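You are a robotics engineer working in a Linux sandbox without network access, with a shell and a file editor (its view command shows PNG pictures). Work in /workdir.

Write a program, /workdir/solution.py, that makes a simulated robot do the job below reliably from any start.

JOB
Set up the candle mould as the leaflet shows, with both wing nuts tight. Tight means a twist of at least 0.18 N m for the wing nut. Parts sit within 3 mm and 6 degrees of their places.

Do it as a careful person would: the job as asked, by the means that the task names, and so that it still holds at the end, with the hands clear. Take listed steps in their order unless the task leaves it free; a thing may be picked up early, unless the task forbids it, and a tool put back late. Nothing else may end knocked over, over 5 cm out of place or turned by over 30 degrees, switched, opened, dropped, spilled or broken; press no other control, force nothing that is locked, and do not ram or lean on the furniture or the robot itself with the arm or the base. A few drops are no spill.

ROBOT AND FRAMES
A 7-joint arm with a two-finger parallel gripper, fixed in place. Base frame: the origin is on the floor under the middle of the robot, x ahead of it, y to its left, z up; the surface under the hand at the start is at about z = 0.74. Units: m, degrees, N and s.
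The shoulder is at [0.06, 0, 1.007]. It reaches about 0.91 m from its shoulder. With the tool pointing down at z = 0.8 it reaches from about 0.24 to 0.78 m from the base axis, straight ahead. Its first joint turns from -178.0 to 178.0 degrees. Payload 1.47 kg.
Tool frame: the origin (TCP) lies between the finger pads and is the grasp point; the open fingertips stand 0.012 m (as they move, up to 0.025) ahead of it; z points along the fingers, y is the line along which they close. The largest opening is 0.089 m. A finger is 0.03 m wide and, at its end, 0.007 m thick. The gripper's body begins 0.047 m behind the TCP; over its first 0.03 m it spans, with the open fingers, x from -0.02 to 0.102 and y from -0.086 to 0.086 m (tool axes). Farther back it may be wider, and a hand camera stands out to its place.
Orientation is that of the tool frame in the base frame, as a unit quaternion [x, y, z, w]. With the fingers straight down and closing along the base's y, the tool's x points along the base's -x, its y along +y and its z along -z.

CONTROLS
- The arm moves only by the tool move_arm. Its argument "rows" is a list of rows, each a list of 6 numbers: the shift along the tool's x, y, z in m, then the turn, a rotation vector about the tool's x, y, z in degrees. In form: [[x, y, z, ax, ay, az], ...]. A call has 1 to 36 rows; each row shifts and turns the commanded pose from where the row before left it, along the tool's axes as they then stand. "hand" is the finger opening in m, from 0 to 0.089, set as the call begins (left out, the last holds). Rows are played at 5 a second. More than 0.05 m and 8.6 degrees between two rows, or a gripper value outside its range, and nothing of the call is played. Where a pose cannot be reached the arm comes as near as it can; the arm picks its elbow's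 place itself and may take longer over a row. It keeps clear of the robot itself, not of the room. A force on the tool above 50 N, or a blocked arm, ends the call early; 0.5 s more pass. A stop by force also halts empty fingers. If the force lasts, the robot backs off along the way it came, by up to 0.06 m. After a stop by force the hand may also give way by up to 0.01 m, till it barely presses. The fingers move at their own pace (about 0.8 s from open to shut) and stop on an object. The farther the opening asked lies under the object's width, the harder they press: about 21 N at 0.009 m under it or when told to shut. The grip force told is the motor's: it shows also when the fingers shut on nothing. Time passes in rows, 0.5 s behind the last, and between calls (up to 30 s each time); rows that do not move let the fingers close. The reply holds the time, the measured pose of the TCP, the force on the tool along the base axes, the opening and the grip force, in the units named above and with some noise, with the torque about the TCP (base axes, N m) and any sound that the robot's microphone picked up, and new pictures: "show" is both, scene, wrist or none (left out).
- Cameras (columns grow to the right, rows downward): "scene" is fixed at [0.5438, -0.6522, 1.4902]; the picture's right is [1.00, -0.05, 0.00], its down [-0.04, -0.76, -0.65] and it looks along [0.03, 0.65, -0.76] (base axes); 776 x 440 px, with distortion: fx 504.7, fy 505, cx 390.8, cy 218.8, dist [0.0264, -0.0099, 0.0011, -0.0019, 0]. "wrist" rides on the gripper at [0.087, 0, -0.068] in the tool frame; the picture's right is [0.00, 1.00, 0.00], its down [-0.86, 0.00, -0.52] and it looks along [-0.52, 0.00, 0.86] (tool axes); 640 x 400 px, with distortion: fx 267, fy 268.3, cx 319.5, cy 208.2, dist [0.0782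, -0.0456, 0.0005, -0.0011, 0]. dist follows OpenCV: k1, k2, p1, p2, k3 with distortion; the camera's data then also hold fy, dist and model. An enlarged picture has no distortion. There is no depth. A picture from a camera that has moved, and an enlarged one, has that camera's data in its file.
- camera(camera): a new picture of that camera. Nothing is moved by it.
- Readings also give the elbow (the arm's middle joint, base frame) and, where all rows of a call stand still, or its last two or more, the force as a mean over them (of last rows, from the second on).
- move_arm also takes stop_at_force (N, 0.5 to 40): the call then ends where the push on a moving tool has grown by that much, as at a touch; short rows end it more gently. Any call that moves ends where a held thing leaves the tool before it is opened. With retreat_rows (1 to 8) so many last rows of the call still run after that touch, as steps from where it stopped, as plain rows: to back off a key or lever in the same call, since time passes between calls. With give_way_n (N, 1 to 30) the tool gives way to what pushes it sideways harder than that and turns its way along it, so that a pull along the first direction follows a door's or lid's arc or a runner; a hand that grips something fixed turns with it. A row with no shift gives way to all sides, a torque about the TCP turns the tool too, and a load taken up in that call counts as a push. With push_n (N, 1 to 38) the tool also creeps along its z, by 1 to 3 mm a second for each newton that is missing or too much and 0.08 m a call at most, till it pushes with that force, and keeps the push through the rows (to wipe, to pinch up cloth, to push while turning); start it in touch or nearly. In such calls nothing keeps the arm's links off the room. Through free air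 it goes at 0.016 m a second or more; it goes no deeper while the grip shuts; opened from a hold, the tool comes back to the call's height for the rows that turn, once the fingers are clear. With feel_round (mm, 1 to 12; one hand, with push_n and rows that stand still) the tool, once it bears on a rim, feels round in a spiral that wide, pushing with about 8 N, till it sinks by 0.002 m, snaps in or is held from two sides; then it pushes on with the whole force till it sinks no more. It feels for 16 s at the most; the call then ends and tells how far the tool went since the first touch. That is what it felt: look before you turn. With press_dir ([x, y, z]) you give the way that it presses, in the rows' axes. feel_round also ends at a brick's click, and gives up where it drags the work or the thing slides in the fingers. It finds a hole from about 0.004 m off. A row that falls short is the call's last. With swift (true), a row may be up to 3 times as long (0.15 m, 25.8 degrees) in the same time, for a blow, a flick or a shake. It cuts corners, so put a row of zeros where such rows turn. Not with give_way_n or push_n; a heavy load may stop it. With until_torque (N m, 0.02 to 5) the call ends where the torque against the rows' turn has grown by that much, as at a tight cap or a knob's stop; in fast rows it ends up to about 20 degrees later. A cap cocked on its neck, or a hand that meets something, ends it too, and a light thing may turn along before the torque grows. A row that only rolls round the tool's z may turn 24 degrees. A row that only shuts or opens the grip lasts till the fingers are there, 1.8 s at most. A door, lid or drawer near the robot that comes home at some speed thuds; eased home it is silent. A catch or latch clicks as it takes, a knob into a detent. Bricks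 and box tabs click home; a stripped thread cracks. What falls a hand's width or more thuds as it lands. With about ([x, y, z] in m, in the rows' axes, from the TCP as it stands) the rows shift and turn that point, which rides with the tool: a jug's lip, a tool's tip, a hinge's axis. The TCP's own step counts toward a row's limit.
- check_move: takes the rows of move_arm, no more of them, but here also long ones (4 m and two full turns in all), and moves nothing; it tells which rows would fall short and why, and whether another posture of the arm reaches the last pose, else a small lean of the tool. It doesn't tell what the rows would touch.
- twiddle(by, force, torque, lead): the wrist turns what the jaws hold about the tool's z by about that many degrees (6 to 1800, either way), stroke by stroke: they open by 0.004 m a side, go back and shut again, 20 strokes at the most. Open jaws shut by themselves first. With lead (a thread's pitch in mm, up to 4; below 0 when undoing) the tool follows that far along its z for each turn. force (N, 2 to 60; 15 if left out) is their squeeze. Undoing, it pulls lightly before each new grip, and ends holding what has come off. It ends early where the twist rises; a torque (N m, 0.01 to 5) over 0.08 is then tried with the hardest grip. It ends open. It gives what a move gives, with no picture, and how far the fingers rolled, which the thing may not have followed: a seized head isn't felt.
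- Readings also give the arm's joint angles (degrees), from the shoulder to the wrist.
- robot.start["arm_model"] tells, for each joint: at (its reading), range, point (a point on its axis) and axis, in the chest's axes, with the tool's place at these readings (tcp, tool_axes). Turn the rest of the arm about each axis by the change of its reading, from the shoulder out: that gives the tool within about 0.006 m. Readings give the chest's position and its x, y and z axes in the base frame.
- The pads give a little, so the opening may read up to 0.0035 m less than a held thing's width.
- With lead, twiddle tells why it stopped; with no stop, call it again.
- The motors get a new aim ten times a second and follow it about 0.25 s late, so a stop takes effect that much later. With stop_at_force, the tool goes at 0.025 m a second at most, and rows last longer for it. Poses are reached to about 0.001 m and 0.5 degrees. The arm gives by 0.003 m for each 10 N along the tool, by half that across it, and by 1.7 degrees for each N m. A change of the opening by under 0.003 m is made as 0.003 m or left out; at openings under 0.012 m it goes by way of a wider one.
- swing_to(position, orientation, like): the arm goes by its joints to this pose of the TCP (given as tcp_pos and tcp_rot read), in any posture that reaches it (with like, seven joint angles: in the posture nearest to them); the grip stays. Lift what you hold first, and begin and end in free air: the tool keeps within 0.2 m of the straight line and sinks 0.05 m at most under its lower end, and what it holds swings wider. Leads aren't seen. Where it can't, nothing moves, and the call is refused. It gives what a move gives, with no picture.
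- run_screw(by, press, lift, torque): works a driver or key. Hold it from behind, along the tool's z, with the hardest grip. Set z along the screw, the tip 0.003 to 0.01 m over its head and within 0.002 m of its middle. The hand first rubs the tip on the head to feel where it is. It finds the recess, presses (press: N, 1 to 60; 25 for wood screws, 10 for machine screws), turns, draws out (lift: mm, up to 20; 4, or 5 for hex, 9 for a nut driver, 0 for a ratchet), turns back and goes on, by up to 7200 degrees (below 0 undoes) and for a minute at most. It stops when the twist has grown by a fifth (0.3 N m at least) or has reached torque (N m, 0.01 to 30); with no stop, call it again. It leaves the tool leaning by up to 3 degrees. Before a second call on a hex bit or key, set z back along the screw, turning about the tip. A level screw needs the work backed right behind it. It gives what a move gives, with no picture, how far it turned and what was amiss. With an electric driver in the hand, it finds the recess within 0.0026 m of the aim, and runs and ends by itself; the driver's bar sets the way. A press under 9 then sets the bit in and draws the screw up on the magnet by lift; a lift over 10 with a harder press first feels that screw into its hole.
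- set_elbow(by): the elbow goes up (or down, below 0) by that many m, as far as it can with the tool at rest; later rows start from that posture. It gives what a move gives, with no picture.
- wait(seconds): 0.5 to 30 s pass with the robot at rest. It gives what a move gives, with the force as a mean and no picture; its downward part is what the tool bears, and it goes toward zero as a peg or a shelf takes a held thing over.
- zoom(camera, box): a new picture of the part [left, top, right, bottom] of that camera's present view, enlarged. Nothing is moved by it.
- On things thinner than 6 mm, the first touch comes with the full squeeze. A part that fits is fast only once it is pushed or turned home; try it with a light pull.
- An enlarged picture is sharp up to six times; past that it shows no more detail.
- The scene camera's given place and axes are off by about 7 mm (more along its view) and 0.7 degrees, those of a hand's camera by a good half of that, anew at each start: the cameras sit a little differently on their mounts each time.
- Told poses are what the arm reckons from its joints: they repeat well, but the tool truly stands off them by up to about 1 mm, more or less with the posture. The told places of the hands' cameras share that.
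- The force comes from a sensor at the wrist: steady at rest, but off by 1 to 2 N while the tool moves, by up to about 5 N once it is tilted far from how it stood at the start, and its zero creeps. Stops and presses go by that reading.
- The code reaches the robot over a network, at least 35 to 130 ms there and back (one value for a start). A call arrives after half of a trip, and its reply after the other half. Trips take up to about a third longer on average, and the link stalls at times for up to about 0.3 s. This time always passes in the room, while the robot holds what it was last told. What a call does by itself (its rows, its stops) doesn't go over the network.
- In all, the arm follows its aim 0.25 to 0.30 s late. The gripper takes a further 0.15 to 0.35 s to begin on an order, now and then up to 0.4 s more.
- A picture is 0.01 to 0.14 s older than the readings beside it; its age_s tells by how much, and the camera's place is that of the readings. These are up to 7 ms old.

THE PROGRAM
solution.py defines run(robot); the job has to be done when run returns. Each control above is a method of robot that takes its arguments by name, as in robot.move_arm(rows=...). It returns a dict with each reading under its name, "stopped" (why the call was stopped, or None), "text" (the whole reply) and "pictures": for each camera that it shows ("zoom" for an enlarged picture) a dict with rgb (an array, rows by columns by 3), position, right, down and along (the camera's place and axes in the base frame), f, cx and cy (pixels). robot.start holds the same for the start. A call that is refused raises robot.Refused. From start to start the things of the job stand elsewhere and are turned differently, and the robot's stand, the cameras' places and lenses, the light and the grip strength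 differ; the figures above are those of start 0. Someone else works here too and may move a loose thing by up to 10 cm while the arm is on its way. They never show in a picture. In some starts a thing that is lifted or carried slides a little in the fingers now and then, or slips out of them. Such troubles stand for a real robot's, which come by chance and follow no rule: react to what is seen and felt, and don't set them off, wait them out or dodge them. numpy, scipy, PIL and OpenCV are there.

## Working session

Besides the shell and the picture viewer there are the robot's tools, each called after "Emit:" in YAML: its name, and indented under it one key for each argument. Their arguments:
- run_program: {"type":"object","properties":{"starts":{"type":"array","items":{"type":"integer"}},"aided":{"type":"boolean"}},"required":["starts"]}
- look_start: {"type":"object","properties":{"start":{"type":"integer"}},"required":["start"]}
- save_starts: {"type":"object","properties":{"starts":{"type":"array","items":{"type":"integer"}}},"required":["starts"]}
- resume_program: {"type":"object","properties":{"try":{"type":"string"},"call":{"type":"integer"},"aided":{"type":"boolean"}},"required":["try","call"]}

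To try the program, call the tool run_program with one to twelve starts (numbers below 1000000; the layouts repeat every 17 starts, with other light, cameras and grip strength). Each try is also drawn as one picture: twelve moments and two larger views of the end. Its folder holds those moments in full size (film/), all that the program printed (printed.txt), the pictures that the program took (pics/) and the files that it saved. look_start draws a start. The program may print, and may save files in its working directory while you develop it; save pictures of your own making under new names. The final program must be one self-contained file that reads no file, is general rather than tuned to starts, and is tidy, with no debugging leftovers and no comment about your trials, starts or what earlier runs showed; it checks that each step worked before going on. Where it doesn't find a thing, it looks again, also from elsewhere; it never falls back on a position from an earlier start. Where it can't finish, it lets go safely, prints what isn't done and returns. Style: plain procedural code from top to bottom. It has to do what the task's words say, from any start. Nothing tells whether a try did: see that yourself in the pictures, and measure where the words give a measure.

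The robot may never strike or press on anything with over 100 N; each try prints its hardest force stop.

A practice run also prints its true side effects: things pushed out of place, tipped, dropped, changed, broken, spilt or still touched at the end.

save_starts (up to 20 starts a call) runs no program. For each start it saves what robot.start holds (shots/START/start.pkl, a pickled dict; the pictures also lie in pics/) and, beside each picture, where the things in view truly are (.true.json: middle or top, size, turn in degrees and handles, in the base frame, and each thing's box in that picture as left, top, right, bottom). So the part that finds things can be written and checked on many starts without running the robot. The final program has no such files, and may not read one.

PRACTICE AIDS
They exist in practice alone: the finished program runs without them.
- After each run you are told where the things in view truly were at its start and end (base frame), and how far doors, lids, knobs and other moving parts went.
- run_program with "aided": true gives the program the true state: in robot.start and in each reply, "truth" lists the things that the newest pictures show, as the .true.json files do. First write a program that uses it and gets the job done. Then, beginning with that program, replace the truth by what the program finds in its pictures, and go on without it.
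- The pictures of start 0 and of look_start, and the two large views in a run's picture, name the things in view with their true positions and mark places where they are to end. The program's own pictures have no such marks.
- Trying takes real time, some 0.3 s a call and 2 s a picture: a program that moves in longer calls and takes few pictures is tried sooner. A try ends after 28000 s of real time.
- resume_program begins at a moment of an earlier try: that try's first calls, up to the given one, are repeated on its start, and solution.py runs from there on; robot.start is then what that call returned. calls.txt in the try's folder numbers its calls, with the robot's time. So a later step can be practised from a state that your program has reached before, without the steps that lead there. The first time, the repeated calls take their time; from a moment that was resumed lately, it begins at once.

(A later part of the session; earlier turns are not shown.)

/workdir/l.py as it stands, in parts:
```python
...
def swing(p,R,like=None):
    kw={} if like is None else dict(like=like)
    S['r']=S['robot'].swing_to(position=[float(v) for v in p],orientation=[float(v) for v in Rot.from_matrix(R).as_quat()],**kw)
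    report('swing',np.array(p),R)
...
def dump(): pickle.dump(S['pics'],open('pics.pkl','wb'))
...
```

View /workdir/m.png

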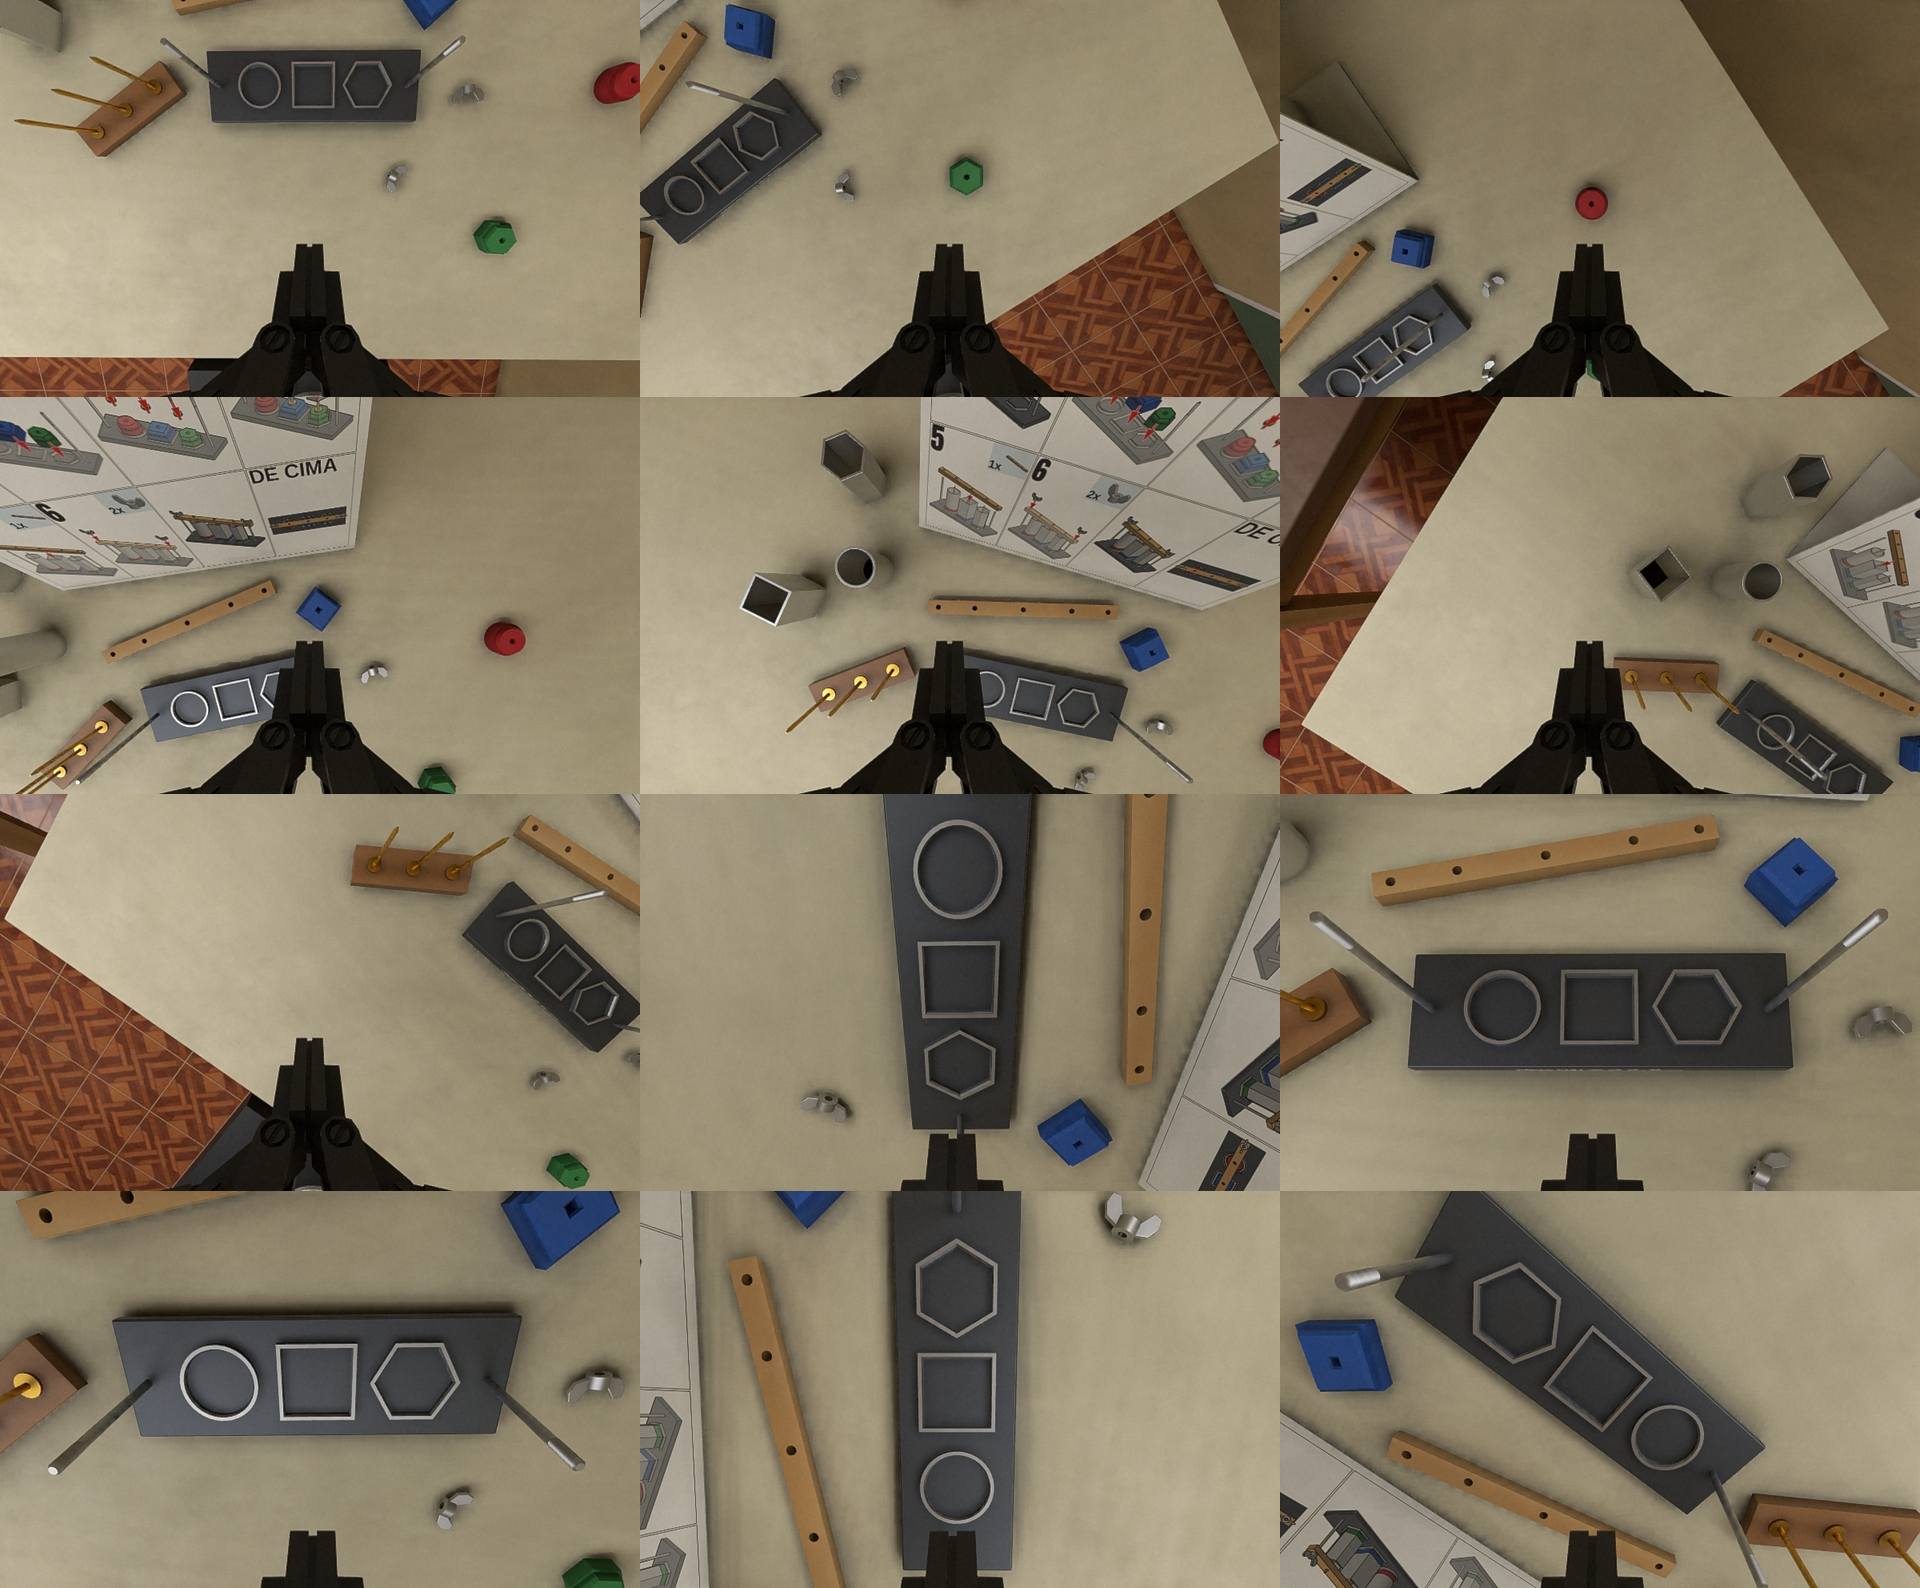

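```bash
mkdir -p /workdir/src; cd /workdir; cat > src/a_models.py <<'E'
"""Sets up the candle mould: seals, wick pins, tubes, bridge, wing nuts.

Poses are 4x4 matrices in the base frame, in metres; model sizes are in millimetres.
Every thing is found by fitting its model's edges to pictures of the wrist camera.
"""
import cv2
import numpy as np
from scipy.spatial.transform import Rotation

inv = np.linalg.inv
norm = np.linalg.norm

TABLE = 0.74
SHOULDER = np.array([0.06, 0.0, 1.007])
SIDES = {'round': 32, 'square': 4, 'six-sided': 6}
SEAT_X = {'round': -68, 'square': 0, 'six-sided': 68}
STUD_X = (-119, 119)

S = {}       # the robot, its last reading, the commanded pose, the camera's correction
THINGS = {}  # name: kind, pose, and whether it is seated on the mould


# ---------------------------------------------------------------- geometry

def shift(x=0.0, y=0.0, z=0.0):
    T = np.eye(4)
    T[:3, 3] = x, y, z
    return T


def turn(x=0.0, y=0.0, z=0.0):
    T = np.eye(4)
    T[:3, :3] = Rotation.from_rotvec([x, y, z], degrees=True).as_matrix()
    return T


def apply(T, P):
    return P @ np.swapaxes(T[..., :3, :3], -1, -2) + (T[:3, 3] if T.ndim == 2 else T[..., None, :3, 3])


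def placed(T, p):
    T = T.copy()
    T[:3, 3] = p
    return T


def unit(v):
    return v / np.maximum(norm(v, axis=-1, keepdims=True), 1e-12)


def rotvec(T):
    return Rotation.from_matrix(T[:3, :3]).as_rotvec(degrees=True)


def azimuth(p):
    return np.degrees(np.arctan2(p[1] - SHOULDER[1], p[0] - SHOULDER[0]))


# ---------------------------------------------------------------- models

def lathe(profile, n, x=0):
    """A closed (apothem, height) profile swept round an n-gon: vertices and quads."""
    k = 1 / np.cos(np.pi / n) if n <= 6 else 1.0
    angles = (np.arange(n) + 0.5 * (n == 4)) * 2 * np.pi / n
    V = [[x + k * r * np.cos(a), k * r * np.sin(a), z] for r, z in profile for a in angles]
    m = len(profile)
    F = [[i * n + j, i * n + (j + 1) % n, (i + 1) % m * n + (j + 1) % n, (i + 1) % m * n + j]
         for i in range(m) for j in range(n)]
    return np.array(V), np.array(F)


def ring(inner, outer, low, high, n, x=0):
    return lathe([(inner, low), (outer, low), (outer, high), (inner, high)], n, x)


def box(xs, ys, zs):
    (x0, x1), (y0, y1) = sorted(xs), sorted(ys)
    V = [[x, y, z] for z in sorted(zs) for x, y in ((x0, y0), (x1, y0), (x1, y1), (x0, y1))]
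    return np.array(V, float), np.array([[3, 2, 1, 0], [4, 5, 6, 7], [0, 1, 5, 4],
                                         [1, 2, 6, 5], [2, 3, 7, 6], [3, 0, 4, 7]])


def wing(side):
    outline = [(6.3, 2.5), (15.8, 5.4), (19.6, 12), (18.7, 18.7), (13.2, 19.6), (6.1, 8.7)]
    V = [[side * x, side * y, z] for y in (-2.25, 2.25) for x, z in outline]
    F = [[j, j + 6, (j + 1) % 6 + 6, (j + 1) % 6] for j in range(6)]
    return np.array(V), np.array(F + [[0, 1, 2, 3], [0, 3, 4, 5], [9, 8, 7, 6], [11, 10, 9, 6]])


def hole_mark(radius, z, x):
    return ring(radius, radius + 0.01, z - 0.01, z + 0.01, 16, x)


def mesh(pieces):
    starts = np.cumsum([0] + [len(V) for V, _ in pieces])
    V = np.vstack([V for V, _ in pieces]) / 1000
    F = np.vstack([F + s for (_, F), s in zip(pieces, starts)])
    N = np.cross(V[F[:, 2]] - V[F[:, 0]], V[F[:, 3]] - V[F[:, 1]])
    F, N = F[norm(N, axis=1) > 1e-12], unit(N[norm(N, axis=1) > 1e-12])
    faces_at = {}
    for i, face in enumerate(F.tolist()):
        for a, b in zip(face, face[1:] + face[:1]):
            faces_at.setdefault((min(a, b), max(a, b)), []).append(i)
    E = np.array([[*ends, faces[0], faces[-1]] for ends, faces in faces_at.items()])
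    E = E[norm(V[E[:, 0]] - V[E[:, 1]], axis=1) > 1e-4]
    sharp = (N[E[:, 2]] * N[E[:, 3]]).sum(1) < np.cos(np.radians(25))
    return dict(V=V, F=F, N=N, E=E, sharp=sharp, pieces=np.split(V, starts[1:-1]),
                middle=(V.min(0) + V.max(0)) / 2, radius=norm(np.ptp(V, axis=0)) / 2)


def surface(m, gap):
    """Points over a mesh's faces, at most gap apart."""
    points = []
    for a, b, c, d in m['V'][m['F']]:
        u = np.linspace(0, 1, 2 + int(max(norm(b - a), norm(c - d)) / gap))[:, None, None]
        v = np.linspace(0, 1, 2 + int(max(norm(d - a), norm(c - b)) / gap))[:, None]
        points.append(((a + u * (b - a)) * (1 - v) + (d + u * (c - d)) * v).reshape(-1, 3))
    points = np.vstack(points)
    return points[np.unique(np.round(points * 2 / gap), axis=0, return_index=True)[1]]


def model(pieces, rests, period):
    """rests: the ways it can lie on the table, the usual one first; period: its symmetry in yaw."""
    m = mesh(pieces)
    m['rests'] = [shift(z=-apply(T, m['V'])[:, 2].min()) @ placed(T, -apply(T, m['middle']) * [1, 1, 0])
                  if i or period == 0 else T for i, T in enumerate(rests)]
    return dict(m, period=period or 360, fine=surface(m, 0.002), coarse=surface(m, 0.008))


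def build_models():
    upright = np.eye(4)
    stud = [(0, 15), (3, 15), (3, 138), (2.4, 139), (0, 139)]
    shaft = [(0, 15), (2.4, 15), (2.4, 100), (0.75, 106), (0, 106)]
    V, F = box((0, 297), (-210, 210), (-1, 0))
    models = {
        'base': model([box((-134.5, 134.5), (-42, 42), (3, 15))]
                      + [ring(24.4, 27.1, 15, 21.2, SIDES[s], SEAT_X[s]) for s in SIDES]
                      + [lathe(stud, 16, x) for x in STUD_X], [upright], 360),
        'leaflet': model([(apply(turn(y=-LEAN), V) + [0, 0, 4], F)], [upright], 360),
        'block': model([box((-75, 75), (-22, 22), (0, 16))], [upright], 180),
        'bridge': model([box((-132.8, 132.8), (-10, 10), (0, 14))]
                        + [hole_mark(3.4, z, x) for x in (*STUD_X, *SEAT_X.values()) for z in (0, 14)],
                        [upright, turn(x=90)], 180),
        'pin': model([lathe(shaft, 16), ring(0, 9, 12, 15, 24), ring(0, 2.4, 0, 12, 16)],
                     [turn(y=95.2)], 0),
        'nut': model([ring(3.3, 8, 0, 9, 24), wing(1), wing(-1)],
                     [turn(x=90), turn(x=107), turn(x=90) @ turn(z=17), turn(x=90) @ turn(z=-17),
                      upright, turn(x=180)], 0)}
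    seal = [(2.75, 0), (23, 0), (23, 16), (19.6, 16), (19.6, 21), (17.6, 25), (4.15, 25), (2.75, 23)]
    for shape, n in SIDES.items():
        period = 360 // n if n <= 6 else 10
        models[shape + ' seal'] = model([lathe(seal, n)], [upright, turn(x=180), turn(x=90)], period)
        models[shape + ' tube'] = model([ring(20.05, 22.95, 0, 80, n)], [upright, turn(x=90)], period)
    return models


LEAN = 60
MODELS = build_models()


def reach_of_tips(width):
    """How far the fingertips stand ahead of the TCP at this opening."""
    return np.sqrt(0.055 ** 2 - (width / 2 - 0.009) ** 2) - 0.030


def hand_model(width):
    key = 'hand', round(width * 1000)
    if key not in MODELS:
        y, tip = key[1] / 2, 1000 * reach_of_tips(width)
        pieces = [box((-33, 33), (-52, 52), (-150, -60)), box((-26, 26), (-40, 40), (-60, -47)),
                  box((-53, -28), (-17, 17), (-125, -83))]
        for s in (-1, 1):
            pieces += [box((-15, 15), (s * y, s * (y + 7.5)), (tip - 18, tip)),
                       box((-16, 16), (s * y, s * (y + 14)), (tip - 42, tip - 18)),
                       box((-17, 17), (s * y, s * (y + 23)), (tip - 54, tip - 42)),
                       box((-17, 17), (s * y, s * (y + 34)), (tip - 70, tip - 54)),
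                       box((-13, 13), (s * 20, s * (56 + 0.68 * y)), (-100, tip - 61))]
        camera = [box((68, 106), (-19, 19), (-90, -50)), box((30, 80), (-8, 8), (-125, -82)),
                  ring(0, 46, -270, -140, 12)]
        MODELS[key] = dict(mesh(pieces), coarse=surface(mesh(pieces + camera), 0.008))
    return MODELS[key]
E
cat > src/b_vision.py <<'E'


# ---------------------------------------------------------------- fitting models to pictures

def picture_record(view, tool, width):
    told = np.eye(4)
    told[:3] = np.array([view['right'], view['down'], view['along'], view['position']]).T
    image = cv2.GaussianBlur(np.log(view['rgb'].astype(np.float32) + 25), (0, 0), 0.9)
    grain = np.median(norm(image[:, 2:] - image[:, :-2], axis=2)) / 2
    return dict(image=image, floor=max(0.005, 2 * grain), tool=tool, mount=inv(tool) @ told,
                width=width, f=view['f'], centre=np.array([view['cx'], view['cy']]))


def camera_pose(pic):
    return pic['tool'] @ S['mount_error'] @ pic['mount']


def project(pic, P):
    Q = apply(inv(camera_pose(pic)), P)
    return Q[..., :2] / np.maximum(Q[..., 2:], 0.01) * pic['f'] + pic['centre']


def hidden(m, eye, P):
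    """Which of the points P the mesh hides from the eye, all in the mesh's frame."""
    height = ((eye - m['V'][m['F'][:, 0]]) * m['N']).sum(1)
    corners, rays = m['V'][m['F'][height > 0]] - eye, P - eye
    behind = rays @ m['N'][height > 0].T + height[height > 0] < -1.5e-4
    for i in range(4):
        behind &= rays @ np.cross(corners[:, i], corners[:, (i + 1) % 4]).T <= 1e-14
    return behind.any(1)


def outline(m, eye, gap):
    """Points on the edges of a mesh that the eye sees, gap radians apart, and the edges' directions."""
    V, E = m['V'], m['E']
    front = ((eye - V[m['F'][:, 0]]) * m['N']).sum(1) > 0
    a, b = front[E[:, 2]], front[E[:, 3]]
    E = E[(a != b) | (a & b & m['sharp'])]
    start, step = V[E[:, 0]], V[E[:, 1]] - V[E[:, 0]]
    ends = np.cumsum(norm(unit(start - eye) - unit(start + step - eye), axis=1))
    at = np.arange(gap / 2, ends[-1], gap)
    i = np.searchsorted(ends, at)
    P = start[i] + step[i] * (1 - (ends[i] - at) / np.diff(ends, prepend=0)[i])[:, None]
    seen = ~hidden(m, eye, P)
    return P[seen], unit(step[i][seen])


def visible_edges(pic, kind, pose, covers):
    """The thing's edge points that the picture shows: places, pixels and normals in the picture."""
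    eye = camera_pose(pic)[:3, 3]
    P, D = outline(MODELS[kind], apply(inv(pose), eye), 4 / pic['f'])
    P, D = apply(pose, P), D @ pose[:3, :3].T
    u = project(pic, P)
    seen = ((u > 5) & (u < np.array(pic['image'].shape[1::-1]) - 6)).all(1)
    for m, T in [(hand_model(pic['width']), pic['tool'])] + covers:
        to_middle, rays = apply(T, m['middle']) - eye, unit(P - eye)
        near = seen & (norm(np.cross(rays, to_middle), axis=1) < m['radius'])
        if near.any():
            seen[near] = ~hidden(m, apply(inv(T), eye), apply(inv(T), P[near]))
    return P[seen], u[seen], unit(project(pic, P + 1e-4 * D) - u)[seen, ::-1] * [1, -1]


def nearest_edges(pic, u, normals, reach):
    """Looks along each normal for the picture's edge: its offset in pixels and a weight."""
    k = np.arange(-reach - 2, reach + 3)
    profile = 0
    for aside in (-2, 0, 2):
        xy = (u + aside * normals[:, ::-1] * [1, -1])[:, None] + k[:, None] * normals[:, None]
        profile = profile + cv2.remap(pic['image'], xy.astype(np.float32), None, cv2.INTER_LINEAR,
                                      borderMode=cv2.BORDER_REPLICATE) / 3
    slope = norm(profile[:, 2:] - profile[:, :-2], axis=2) / 2
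    mid, k = slope[:, 1:-1], k[2:-2]
    weight = (mid >= slope[:, :-2]) * (mid > slope[:, 2:]) * mid ** 2 / (mid ** 2 + (2 * pic['floor']) ** 2)
    i, j = np.arange(len(u)), np.argmax(weight * mid ** 0.25 * np.exp(-1.4 * (k / reach) ** 2), axis=1)
    left, top, right = slope[i, j], slope[i, j + 1], slope[i, j + 2]
    between = np.clip(0.5 * (left - right) / np.minimum(left - 2 * top + right, -1e-9), -0.5, 0.5)
    return k[j] + between, weight[i, j]


def twist(step, axes, about):
    """The motion that shifts by step[:3] mm and turns by step[3:] degrees along the axes, about a point."""
    frame = placed(axes, about)
    return frame @ shift(*step[:3] / 1000) @ turn(*step[3:]) @ inv(frame)


def covering(*but):
    return [(MODELS[t['kind']], t['pose']) for name, t in THINGS.items()
            if name not in but and t['pose'] is not None]


def fit(pics, kind, pose, play, span, covers, axes=np.eye(4), mount_play=None):
    """Moves the pose, by about play (mm and degrees along the axes), till the model's edges lie on the
    pictures' edges, which may be span metres away. With mount_play the camera's mount is fitted too.
    Returns the pose and the share of its visible edges that the pictures bear out."""
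    sigma = np.array([*play, *(mount_play or [1e-4] * 6)], float)
    moved, middle = np.zeros(12), MODELS[kind]['middle']
    for part in (1, 1, 0.6, 0.4, 0.25, 0.15, 0.1, 0.05):
        J, offsets, weights, scales = [], [], [], []
        for pic in pics:
            P, u, normals = visible_edges(pic, kind, pose, covers)
            if len(P) < 5:
                continue
            camera = camera_pose(pic)
            Q = apply(inv(camera), P)
            reach = int(np.clip(span * part * pic['f'] / np.median(Q[:, 2]), 2, 40))
            offset, weight = nearest_edges(pic, u, normals, reach)
            g = np.column_stack([normals, -(normals * Q[:, :2]).sum(1) / Q[:, 2]]) * pic['f'] / Q[:, 2:]
            g = g @ camera[:3, :3].T
            A, B = axes[:3, :3], pic['tool'][:3, :3]
            J.append(np.hstack([g @ A / 1000, np.radians(np.cross(P - apply(pose, middle), g) @ A),
                                -g @ B / 1000, -np.radians(np.cross(P - camera[:3, 3], g) @ B)]))
            offsets.append(offset)
            weights.append(weight)
            scales.append(np.full(len(P), max(0.7, reach / 4)))
        if not J:
            return pose, 0.0
        J, offsets, weights, scales = map(np.concatenate, (J, offsets, weights, scales))
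        step = np.zeros(12)
        for width in (3, 2, 1.5, 1, 1):
            w = 0.1 * weights / scales ** 2 / (1 + ((offsets - J @ step) / scales / width) ** 2)
            step = np.linalg.solve(J.T @ (J * w[:, None]) + np.diag(sigma ** -2),
                                   J.T @ (w * offsets) - moved / sigma ** 2)
        moved += step
        pose = twist(step[:6], axes, apply(pose, middle)) @ pose
        if mount_play:
            S['mount_error'] = twist(step[6:], np.eye(4), LENS) @ S['mount_error']
    return pose, support(pics, kind, pose, covers)[0]


def support(pics, kind, pose, covers):
    """The share of the thing's visible edge points at which the pictures have a like edge, and their number."""
    agree = []
    for pic in pics:
        P, u, normals = visible_edges(pic, kind, pose, covers)
        if len(P) >= 5:
            slack = max(1.0, 0.0005 * pic['f'] / norm(P.mean(0) - camera_pose(pic)[:3, 3]))
            offset, weight = nearest_edges(pic, u, normals, int(slack) + 1)
            at = (u + offset[:, None] * normals)[None].astype(np.float32)
            c, s = cv2.remap(edge_field(pic), at, None, cv2.INTER_LINEAR)[0].T
            along = (c * (normals[:, 0] ** 2 - normals[:, 1] ** 2) + s * 2 * normals.prod(1)) / (np.hypot(c, s) + 1e-9)
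            agree.append(weight * (abs(offset) < slack + 0.3) * np.clip(2 * along - 0.7, 0, 1))
    agree = np.concatenate(agree or [[]])
    return agree.sum() / (len(agree) + 10), len(agree)


# ---------------------------------------------------------------- searching for things

def edge_field(pic):
    """The picture's colour gradient with its angle doubled, so that opposite gradients agree."""
    if 'field' not in pic:
        gx, gy = (cv2.Sobel(pic['image'], cv2.CV_32F, *d) / 8 for d in ((1, 0), (0, 1)))
        pic['field'] = np.dstack([(gx * gx - gy * gy).sum(2), 2 * (gx * gy).sum(2)])
    return pic['field']


def edge_rays(pic, covers):
    """Rays to the picture's edges that no known thing explains, and the mask of what is left to see."""
    field = edge_field(pic)
    size = np.sqrt(norm(field, axis=2))
    free = np.zeros(size.shape, np.uint8)
    free[3:-3, 3:-3] = 1
    for m, T in [(hand_model(pic['width']), pic['tool'])] + covers:
        for piece in m['pieces']:
            hull = cv2.convexHull(np.clip(project(pic, apply(T, piece)), -1e4, 1e4).astype(np.int32))
            cv2.fillConvexPoly(free, hull, 0)
            cv2.polylines(free, [hull], True, 0, 4)
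    y, x = np.nonzero(free * (size > pic['floor']))
    angle = np.arctan2(field[y, x, 1], field[y, x, 0]) / 2
    dx, dy = np.round(np.cos(angle)).astype(int), np.round(np.sin(angle)).astype(int)
    ridge = (size[y, x] >= size[y + dy, x + dx]) & (size[y, x] > size[y - dy, x - dx])
    x, y, angle = x[ridge], y[ridge], angle[ridge]
    camera = camera_pose(pic)
    rays = [np.column_stack([(np.column_stack(u) - pic['centre']) / pic['f'], np.ones(len(x))]) @ camera[:3, :3].T
            for u in ((x, y), (x - np.sin(angle), y + np.cos(angle)))]
    weight = size[y, x] ** 2 / (size[y, x] ** 2 + (2.5 * pic['floor']) ** 2)
    ok = rays[0][:, 2] < -0.3
    return dict(pic=pic, free=free, eye=camera[:3, 3], weight=weight[ok], rays=[r[ok] / r[ok, 2:] for r in rays])


def edge_layer(views, corner, shape, cell, z):
    """The views' edges laid onto the level z: per cell, the mean of their doubled directions."""
    total, seen = np.zeros((*shape, 2), np.float32), np.zeros(shape, np.float32)
    for view in views:
        a, b = (view['eye'][:2] + r[:, :2] * (z - view['eye'][2]) for r in view['rays'])
        i, d = np.round((a - corner) / cell).astype(int), (b - a) @ [1, 1j]
        ok = ((i >= 0) & (i < shape)).all(1)
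        vote = (view['weight'] * d * d / abs(d) / cell)[ok]
        layer = np.dstack([np.bincount(i[ok] @ [shape[1], 1], v, shape[0] * shape[1]).reshape(shape)
                           for v in (vote.real, vote.imag)]).astype(np.float32)
        layer = cv2.GaussianBlur(layer, (0, 0), 1.0) * 3.5
        total += layer / np.maximum(1, cv2.magnitude(layer[..., 0], layer[..., 1]))[..., None]
        pic = view['pic']
        lens = np.array([[pic['f'], 0, pic['centre'][0]], [0, pic['f'], pic['centre'][1]], [0, 0, 1]])
        grid = np.array([[0, cell, corner[0]], [cell, 0, corner[1]], [0, 0, z], [0, 0, 1]])
        seen += cv2.warpPerspective(view['free'], lens @ inv(camera_pose(pic))[:3] @ grid, shape[::-1],
                                    flags=cv2.WARP_INVERSE_MAP | cv2.INTER_NEAREST)
    return np.moveaxis(total / (seen + 0.7)[..., None], 2, 0).copy()


def likely_poses(pics, kind, rests, low, high, cell, covers, count):
    """Slides the model's top view over the table between low and high; returns the best places."""
    m = MODELS[kind]
    pad = int(m['radius'] * 1.6 / cell) + 2
    size = np.ceil((np.array(high) - low) / cell).astype(int)
    corner, shape = np.array(low) - pad * cell, tuple(int(n) for n in size + 2 * pad)
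    views = [edge_rays(pic, covers) for pic in pics]
    layers, poses, best, which = {}, [], np.full(size, -1, np.float32), np.zeros(size, int)
    level = 2 * cell
    for rest in rests:
        P, D = outline(m, apply(inv(rest), np.array([0.0007, 0.0011, 10])), max(0.002, m['radius'] / 14) / 10)
        P, D = apply(rest, P), D @ rest[:3, :3].T
        P, D = P[P[:, 2] < 0.1], unit(D[P[:, 2] < 0.1, :2]) @ [1, 1j]
        period = m['period'] if abs(rest[2, 2]) > 0.99 else 360
        step = min(15, np.degrees(2 * cell / norm(P[:, :2], axis=1).max()))
        for yaw in np.linspace(0, period, int(np.ceil(period / step)), endpoint=False):
            cells = np.round(apply(turn(z=yaw), P) / [cell, cell, level]).astype(int) + [pad, pad, 0]
            score = np.zeros(size, np.float32)
            for (i, j, k), d in zip(cells.tolist(), ((D * np.exp(1j * np.radians(yaw))) ** 2).tolist()):
                if k not in layers:
                    layers[k] = edge_layer(views, corner, shape, cell, S['table'] + k * level)
                score += d.real / len(P) * layers[k][0, i:i + size[0], j:j + size[1]]
                score += d.imag / len(P) * layers[k][1, i:i + size[0], j:j + size[1]]
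            which[score > best] = len(poses)
            best = np.maximum(best, score)
            poses.append(turn(z=yaw) @ rest)
    found, apart = [], max(2, int(0.01 / cell))
    for _ in range(count):
        i, j = np.unravel_index(np.argmax(best), best.shape)
        found.append((best[i, j], shift(low[0] + i * cell, low[1] + j * cell, S['table']) @ poses[which[i, j]]))
        best[max(0, i - apart):i + apart + 1, max(0, j - apart):j + apart + 1] = -1
    return found


LENS = np.array([0.087, 0.0, -0.068])
ON_TABLE = (10, 10, 0.1, 0.1, 0.1, 20)
E
cat > tv.py <<'E'
import pickle,sys,time
exec(open('src/a_models.py').read()+open('src/b_vision.py').read())
np.set_printoptions(suppress=True,precision=3,linewidth=200)
def load(s):
    P=pickle.load(open(f'data/{s}.pkl','rb'));T=P[-1];pics=[]
    for c in P[:-1]:
        tool=np.eye(4);tool[:3,3]=c['tool'][0];tool[:3,:3]=c['tool'][1]
        p=picture_record(c,tool,c['w']);p['rgb']=c['rgb'];pics.append(p)
    S['mount_error']=np.eye(4);S['table']=TABLE;THINGS.clear()
    return pics[:7],pics[7:],T
def overlay(pics,items,out,nc=3,covers=[]):
    ims=[]
    for p in pics:
        a=p['rgb'][:,:,::-1].copy()
        for kind,pose in items:
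            for u in visible_edges(p,kind,pose,covers)[1]: a[int(round(u[1])),int(round(u[0]))]=(0,255,255)
        ims.append(a)
    while len(ims)%nc: ims.append(ims[0]*0)
    cv2.imwrite(out,np.vstack([np.hstack(ims[i:i+nc]) for i in range(0,len(ims),nc)]))
def yaw(T): return np.degrees(np.arctan2(T[1,0],T[0,0]))
LOW,HIGH=(0.31,-0.68),(0.97,0.70)
E
cat > t1.py <<'E'
exec(open('tv.py').read())
for s in range(102,119,1):
    sv,bv,T=load(s);t0=time.time()
    c=likely_poses(sv,'base',MODELS['base']['rests'],LOW,HIGH,0.004,[],2)
    t1=time.time()
    pose=c[0][1]
    r=[fit(sv,'base',pose@turn(z=a),(10,10,3,.1,.1,10),0.008,[]) for a in (0,180)]
    pose,q=max(r,key=lambda x:x[1])
    pose,q=fit(bv,'base',pose,(10,10,3,.05,.05,10),0.008,[],mount_play=(4,4,4,.6,.6,.6))
    pose,q=fit(bv,'base',pose,(10,10,3,.05,.05,10),0.002,[],mount_play=(4,4,4,.6,.6,.6))
    tb=[t for t in T if t['name']=='mould base'][0]
    print(s,round(t1-t0,1),round(time.time()-t1,1),[round(float(x[0]),2) for x in c],[round(x[1],2) for x in r],round(q,2),((pose[:3,3]-[*tb['centre'][:2],.74])*1e3).round(1),round(yaw(pose),2),((apply(S['mount_error'],LENS)-LENS)*1e3).round(1),rotvec(S['mount_error']).round(2),round(sv[0]['floor'],4))
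E
python3 t1.py
```

```text
102 0.9 0.5 [0.67, 0.47] [np.float64(0.59), np.float64(0.54)] 0.8 [0.1 0.2 0.4] -90.73 [ 4.8  3.6 -6. ] [-0.32  0.37  0.63] 0.0068
103 0.8 0.5 [0.76, 0.51] [np.float64(0.72), np.float64(0.66)] 0.82 [-0.5 -0.1 -0.6] -89.18 [-1.2 -4.4 -0.5] [-0.34  0.21 -0.81] 0.0088
104 0.9 0.4 [0.71, 0.54] [np.float64(0.77), np.float64(0.72)] 0.83 [0.4 0.5 0.6] -89.08 [ 1.6  1.5 -3.7] [-0.3   0.05 -0.46] 0.0082
105 0.9 0.4 [0.78, 0.55] [np.float64(0.78), np.float64(0.71)] 0.84 [-0.2  0.4 -0.1] -89.62 [-2.3 -0.7  2.9] [-0.08  0.16 -0.4 ] 0.0092
106 0.9 0.4 [0.75, 0.49] [np.float64(0.65), np.float64(0.58)] 0.8 [ 0.  -1.7 -0.5] -91.78 [ 1.4  1.7 -2.2] [-0.25  0.36  1.34] 0.01
107 0.8 0.5 [0.41, 0.39] [np.float64(0.73), np.float64(0.65)] 0.82 [ 0.4  1.1 -0.7] -90.41 [  7.3   0.3 -12.9] [-0.06  0.1   0.48] 0.0103
108 0.9 0.5 [0.75, 0.54] [np.float64(0.75), np.float64(0.68)] 0.8 [0.  0.3 0.1] -90.33 [ 2.6  2.7 -1.4] [-0.33  0.05  0.48] 0.0168
109 0.9 0.5 [0.45, 0.39] [np.float64(0.52), np.float64(0.56)] 0.78 [0.3 0.8 0.4] -89.54 [  5.8  -4.9 -10.9] [-0.33 -0.5  -0.17] 0.017
110 0.9 0.5 [0.74, 0.61] [np.float64(0.75), np.float64(0.68)] 0.82 [-0.  -0.1 -0.5] -89.87 [-0.5  3.8  4.6] [-0.5   0.08  0.25] 0.0064
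111 0.8 0.5 [0.65, 0.5] [np.float64(0.58), np.float64(0.54)] 0.8 [ 0.3  0.2 -0.1] -90.34 [-2.5  2.  -3.5] [-0.12 -0.    0.03] 0.0151
112 0.9 0.4 [0.67, 0.48] [np.float64(0.63), np.float64(0.6)] 0.82 [-0.5 -0.3 -0.4] -90.4 [-0.6 -1.9 -4.1] [0.33 0.21 0.58] 0.0095
113 0.9 0.5 [0.76, 0.49] [np.float64(0.74), np.float64(0.67)] 0.82 [0.1 0.4 0.1] -89.31 [-0.3  1.2  0.3] [ 0.22 -0.25 -0.32] 0.0093
114 0.8 0.4 [0.74, 0.52] [np.float64(0.67), np.float64(0.61)] 0.83 [-0.6  0.4  0.1] -90.03 [-3.4  0.6 -1.9] [-0.49 -0.11 -0.05] 0.0105
115 0.8 0.4 [0.61, 0.46] [np.float64(0.67), np.float64(0.63)] 0.82 [ 0.4 -0.1  1. ] -90.37 [ 5.9  4.4 -8.6] [-0.    0.11  0.55] 0.0063
116 0.8 0.4 [0.75, 0.54] [np.float64(0.71), np.float64(0.65)] 0.8 [-0.8 -0.6 -0.2] -90.08 [-2.4 -1.2 -1.1] [-0.19  0.27 -0.25] 0.0161
117 0.8 0.4 [0.68, 0.48] [np.float64(0.61), np.float64(0.56)] 0.81 [0.1 0.  0.1] -89.86 [ 3.8  0.4 -1.8] [ 0.13 -0.32  0.25] 0.0119
118 0.8 0.4 [0.72, 0.51] [np.float64(0.72), np.float64(0.65)] 0.8 [-0.4 -0.9 -0.4] -90.39 [-1.4 -0.4 -4. ] [-0.04  0.25  0.33] 0.0122
```

```bash
cd /workdir; cat > t1.py <<'E'
exec(open('tv.py').read())
out={}
for s in range(102,119,1):
    sv,bv,T=load(s);t0=time.time()
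    c=likely_poses(sv,'base',MODELS['base']['rests'],LOW,HIGH,0.004,[],2)
    pose=c[0][1]
    pose,q=fit(sv,'base',pose,(10,10,3,.1,.1,10),0.008,[])
    res=[]
    for a in (0,180):
        S['mount_error']=np.eye(4)
        P,q=fit(sv+bv,'base',pose@turn(z=a),(10,10,3,.05,.05,10),0.012,[],mount_play=(5,5,5,.6,.6,.6))
        P,q=fit(sv+bv,'base',P,(10,10,3,.05,.05,10),0.002,[],mount_play=(5,5,5,.6,.6,.6))
        res.append((q,P,S['mount_error']))
    q,pose,S['mount_error']=max(res,key=lambda r:r[0])
    out[s]=pose,S['mount_error']
    tb=[t for t in T if t['name']=='mould base'][0]
    print(s,round(time.time()-t0,1),[round(float(x[0]),2) for x in res],((pose[:3,3]-[*tb['centre'][:2],.74])*1e3).round(1),round(yaw(pose),2),((apply(S['mount_error'],LENS)-LENS)*1e3).round(1),rotvec(S['mount_error']).round(2),[round(float(support([p],'base',pose,[])[0]),2) for p in sv+bv])
pickle.dump(out,open('cal.pkl','wb'))
E
python3 t1.py
```

```text
102 1.8 [0.77, 0.67] [0.1 0.2 0.5] -89.98 [ 4.6  3.8 -6. ] [-0.04  0.4  -0.04] [0.76, 0.62, 0.69, 0.84, 0.76, 0.63, 0.61, 0.82, 0.73, 0.82, 0.85, 0.72]
103 1.7 [0.8, 0.7] [-0.5 -0.  -0.6] -89.94 [-1.2 -3.8 -0.6] [-0.47  0.24 -0.08] [0.87, 0.69, 0.76, 0.79, 0.74, 0.7, 0.64, 0.81, 0.77, 0.84, 0.91, 0.75]
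104 1.7 [0.81, 0.72] [0.4 0.6 0.6] -89.89 [ 1.7  3.1 -3.5] [-0.28  0.01  0.36] [0.85, 0.8, 0.71, 0.83, 0.75, 0.72, 0.65, 0.82, 0.74, 0.86, 0.9, 0.78]
105 1.7 [0.82, 0.72] [-0.2  0.4 -0.1] -89.9 [-2.1 -0.6  3. ] [-0.15  0.12 -0.15] [0.84, 0.72, 0.8, 0.8, 0.75, 0.68, 0.64, 0.81, 0.8, 0.86, 0.9, 0.79]
106 1.8 [0.76, 0.66] [ 0.  -1.7 -0.3] -90.24 [ 1.7 -0.3 -2. ] [-0.11  0.29 -0.21] [0.74, 0.62, 0.51, 0.75, 0.73, 0.62, 0.65, 0.81, 0.65, 0.8, 0.86, 0.8]
107 1.8 [0.8, 0.7] [ 0.4  1.1 -0.6] -89.94 [  7.7  -0.  -12.7] [0.03 0.01 0.03] [0.81, 0.67, 0.82, 0.77, 0.75, 0.7, 0.64, 0.83, 0.75, 0.83, 0.9, 0.74]
108 1.7 [0.79, 0.68] [0.  0.3 0.1] -89.97 [ 2.6  2.4 -1.4] [-0.27  0.06  0.13] [0.76, 0.44, 0.28, 0.76, 0.78, 0.72, 0.67, 0.78, 0.76, 0.77, 0.88, 0.82]
109 1.7 [0.66, 0.76] [0.3 0.9 0.5] -89.91 [  5.8  -4.6 -10.8] [-0.4  -0.51  0.18] [0.8, 0.71, 0.72, 0.73, 0.59, 0.55, 0.47, 0.81, 0.7, 0.79, 0.87, 0.72]
110 1.7 [0.81, 0.71] [-0.1 -0.1 -0.5] -89.97 [-0.4  4.6  4.6] [-0.39  0.07  0.38] [0.79, 0.54, 0.32, 0.78, 0.8, 0.76, 0.69, 0.78, 0.77, 0.82, 0.88, 0.81]
111 1.7 [0.78, 0.67] [ 0.3  0.2 -0. ] -89.95 [-2.2  2.1 -3.3] [ 0.02 -0.06 -0.33] [0.84, 0.66, 0.69, 0.76, 0.75, 0.67, 0.61, 0.78, 0.74, 0.81, 0.89, 0.73]
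112 1.7 [0.8, 0.71] [-0.5 -0.3 -0.4] -90.0 [-0.6 -1.6 -4. ] [0.5  0.19 0.22] [0.86, 0.69, 0.71, 0.82, 0.78, 0.71, 0.65, 0.8, 0.76, 0.83, 0.89, 0.78]
113 1.7 [0.8, 0.71] [0.1 0.5 0.1] -89.95 [-0.3  1.7  0.4] [ 0.11 -0.26  0.3 ] [0.86, 0.7, 0.76, 0.78, 0.76, 0.69, 0.64, 0.81, 0.76, 0.82, 0.91, 0.74]
114 1.7 [0.81, 0.7] [-0.6  0.4  0.1] -89.96 [-3.7  0.4 -1.9] [-0.52 -0.05 -0.12] [0.77, 0.67, 0.28, 0.8, 0.78, 0.71, 0.71, 0.79, 0.76, 0.83, 0.89, 0.84]
115 1.7 [0.8, 0.69] [ 0.4 -0.1  1. ] -89.98 [ 6.   4.6 -8.3] [0.16 0.07 0.2 ] [0.84, 0.69, 0.61, 0.76, 0.76, 0.66, 0.71, 0.81, 0.75, 0.82, 0.9, 0.76]
116 1.7 [0.78, 0.68] [-0.8 -0.6 -0.2] -90.07 [-2.5 -0.9 -1.1] [-0.12  0.29 -0.24] [0.86, 0.67, 0.77, 0.78, 0.7, 0.68, 0.61, 0.8, 0.75, 0.82, 0.89, 0.71]
117 1.7 [0.78, 0.67] [0.1 0.  0.2] -89.93 [ 3.8  1.  -1.8] [ 0.2  -0.33  0.35] [0.85, 0.64, 0.58, 0.74, 0.76, 0.63, 0.62, 0.79, 0.75, 0.83, 0.9, 0.76]
118 1.8 [0.79, 0.68] [-0.4 -0.9 -0.4] -90.0 [-1.6 -0.  -3.9] [ 0.16  0.27 -0.02] [0.86, 0.67, 0.68, 0.77, 0.68, 0.65, 0.63, 0.8, 0.72, 0.84, 0.89, 0.78]
```

```bash
cd /workdir; cat > t2.py <<'E'
exec(open('tv.py').read())
cal=pickle.load(open('cal.pkl','rb'))
for s in (113,104,108,109,116):
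    sv,bv,T=load(s);base,S['mount_error']=cal[s]
    t=[t for t in T if t['name']=='leaflet'][0]
    pose=shift(*t['centre'][:2],.74)@turn(z=t['yaw']+90)@shift(-0.085)
    P,q=fit(sv,'leaflet',pose,(20,10,3,.1,5,3),0.015,[])
    P,q=fit(sv,'leaflet',P,(20,10,3,.1,5,3),0.005,[])
    D=inv(pose)@P;print(s,q,D[:3,3]*1e3,rotvec(D))
    if s==113: overlay(sv[2:6],[('leaflet',P)],'m.png',2)
E
python3 t2.py
```

```text
113 0.9580347867682576 [-10.716   0.869   1.182] [-0.014  0.178 -0.202]
104 0.7828895053214245 [-7.217 -0.043  0.569] [ 0.037  0.214 -0.689]
108 0.9285257753533614 [-10.704  -0.765   0.703] [ 0.034 -0.048  0.244]
109 0.9108000729116089 [-11.115   0.912   0.45 ] [-0.047 -0.059  0.126]
116 0.9393582419863761 [-12.336  -0.706  -0.064] [ 0.032 -0.096 -0.313]
```

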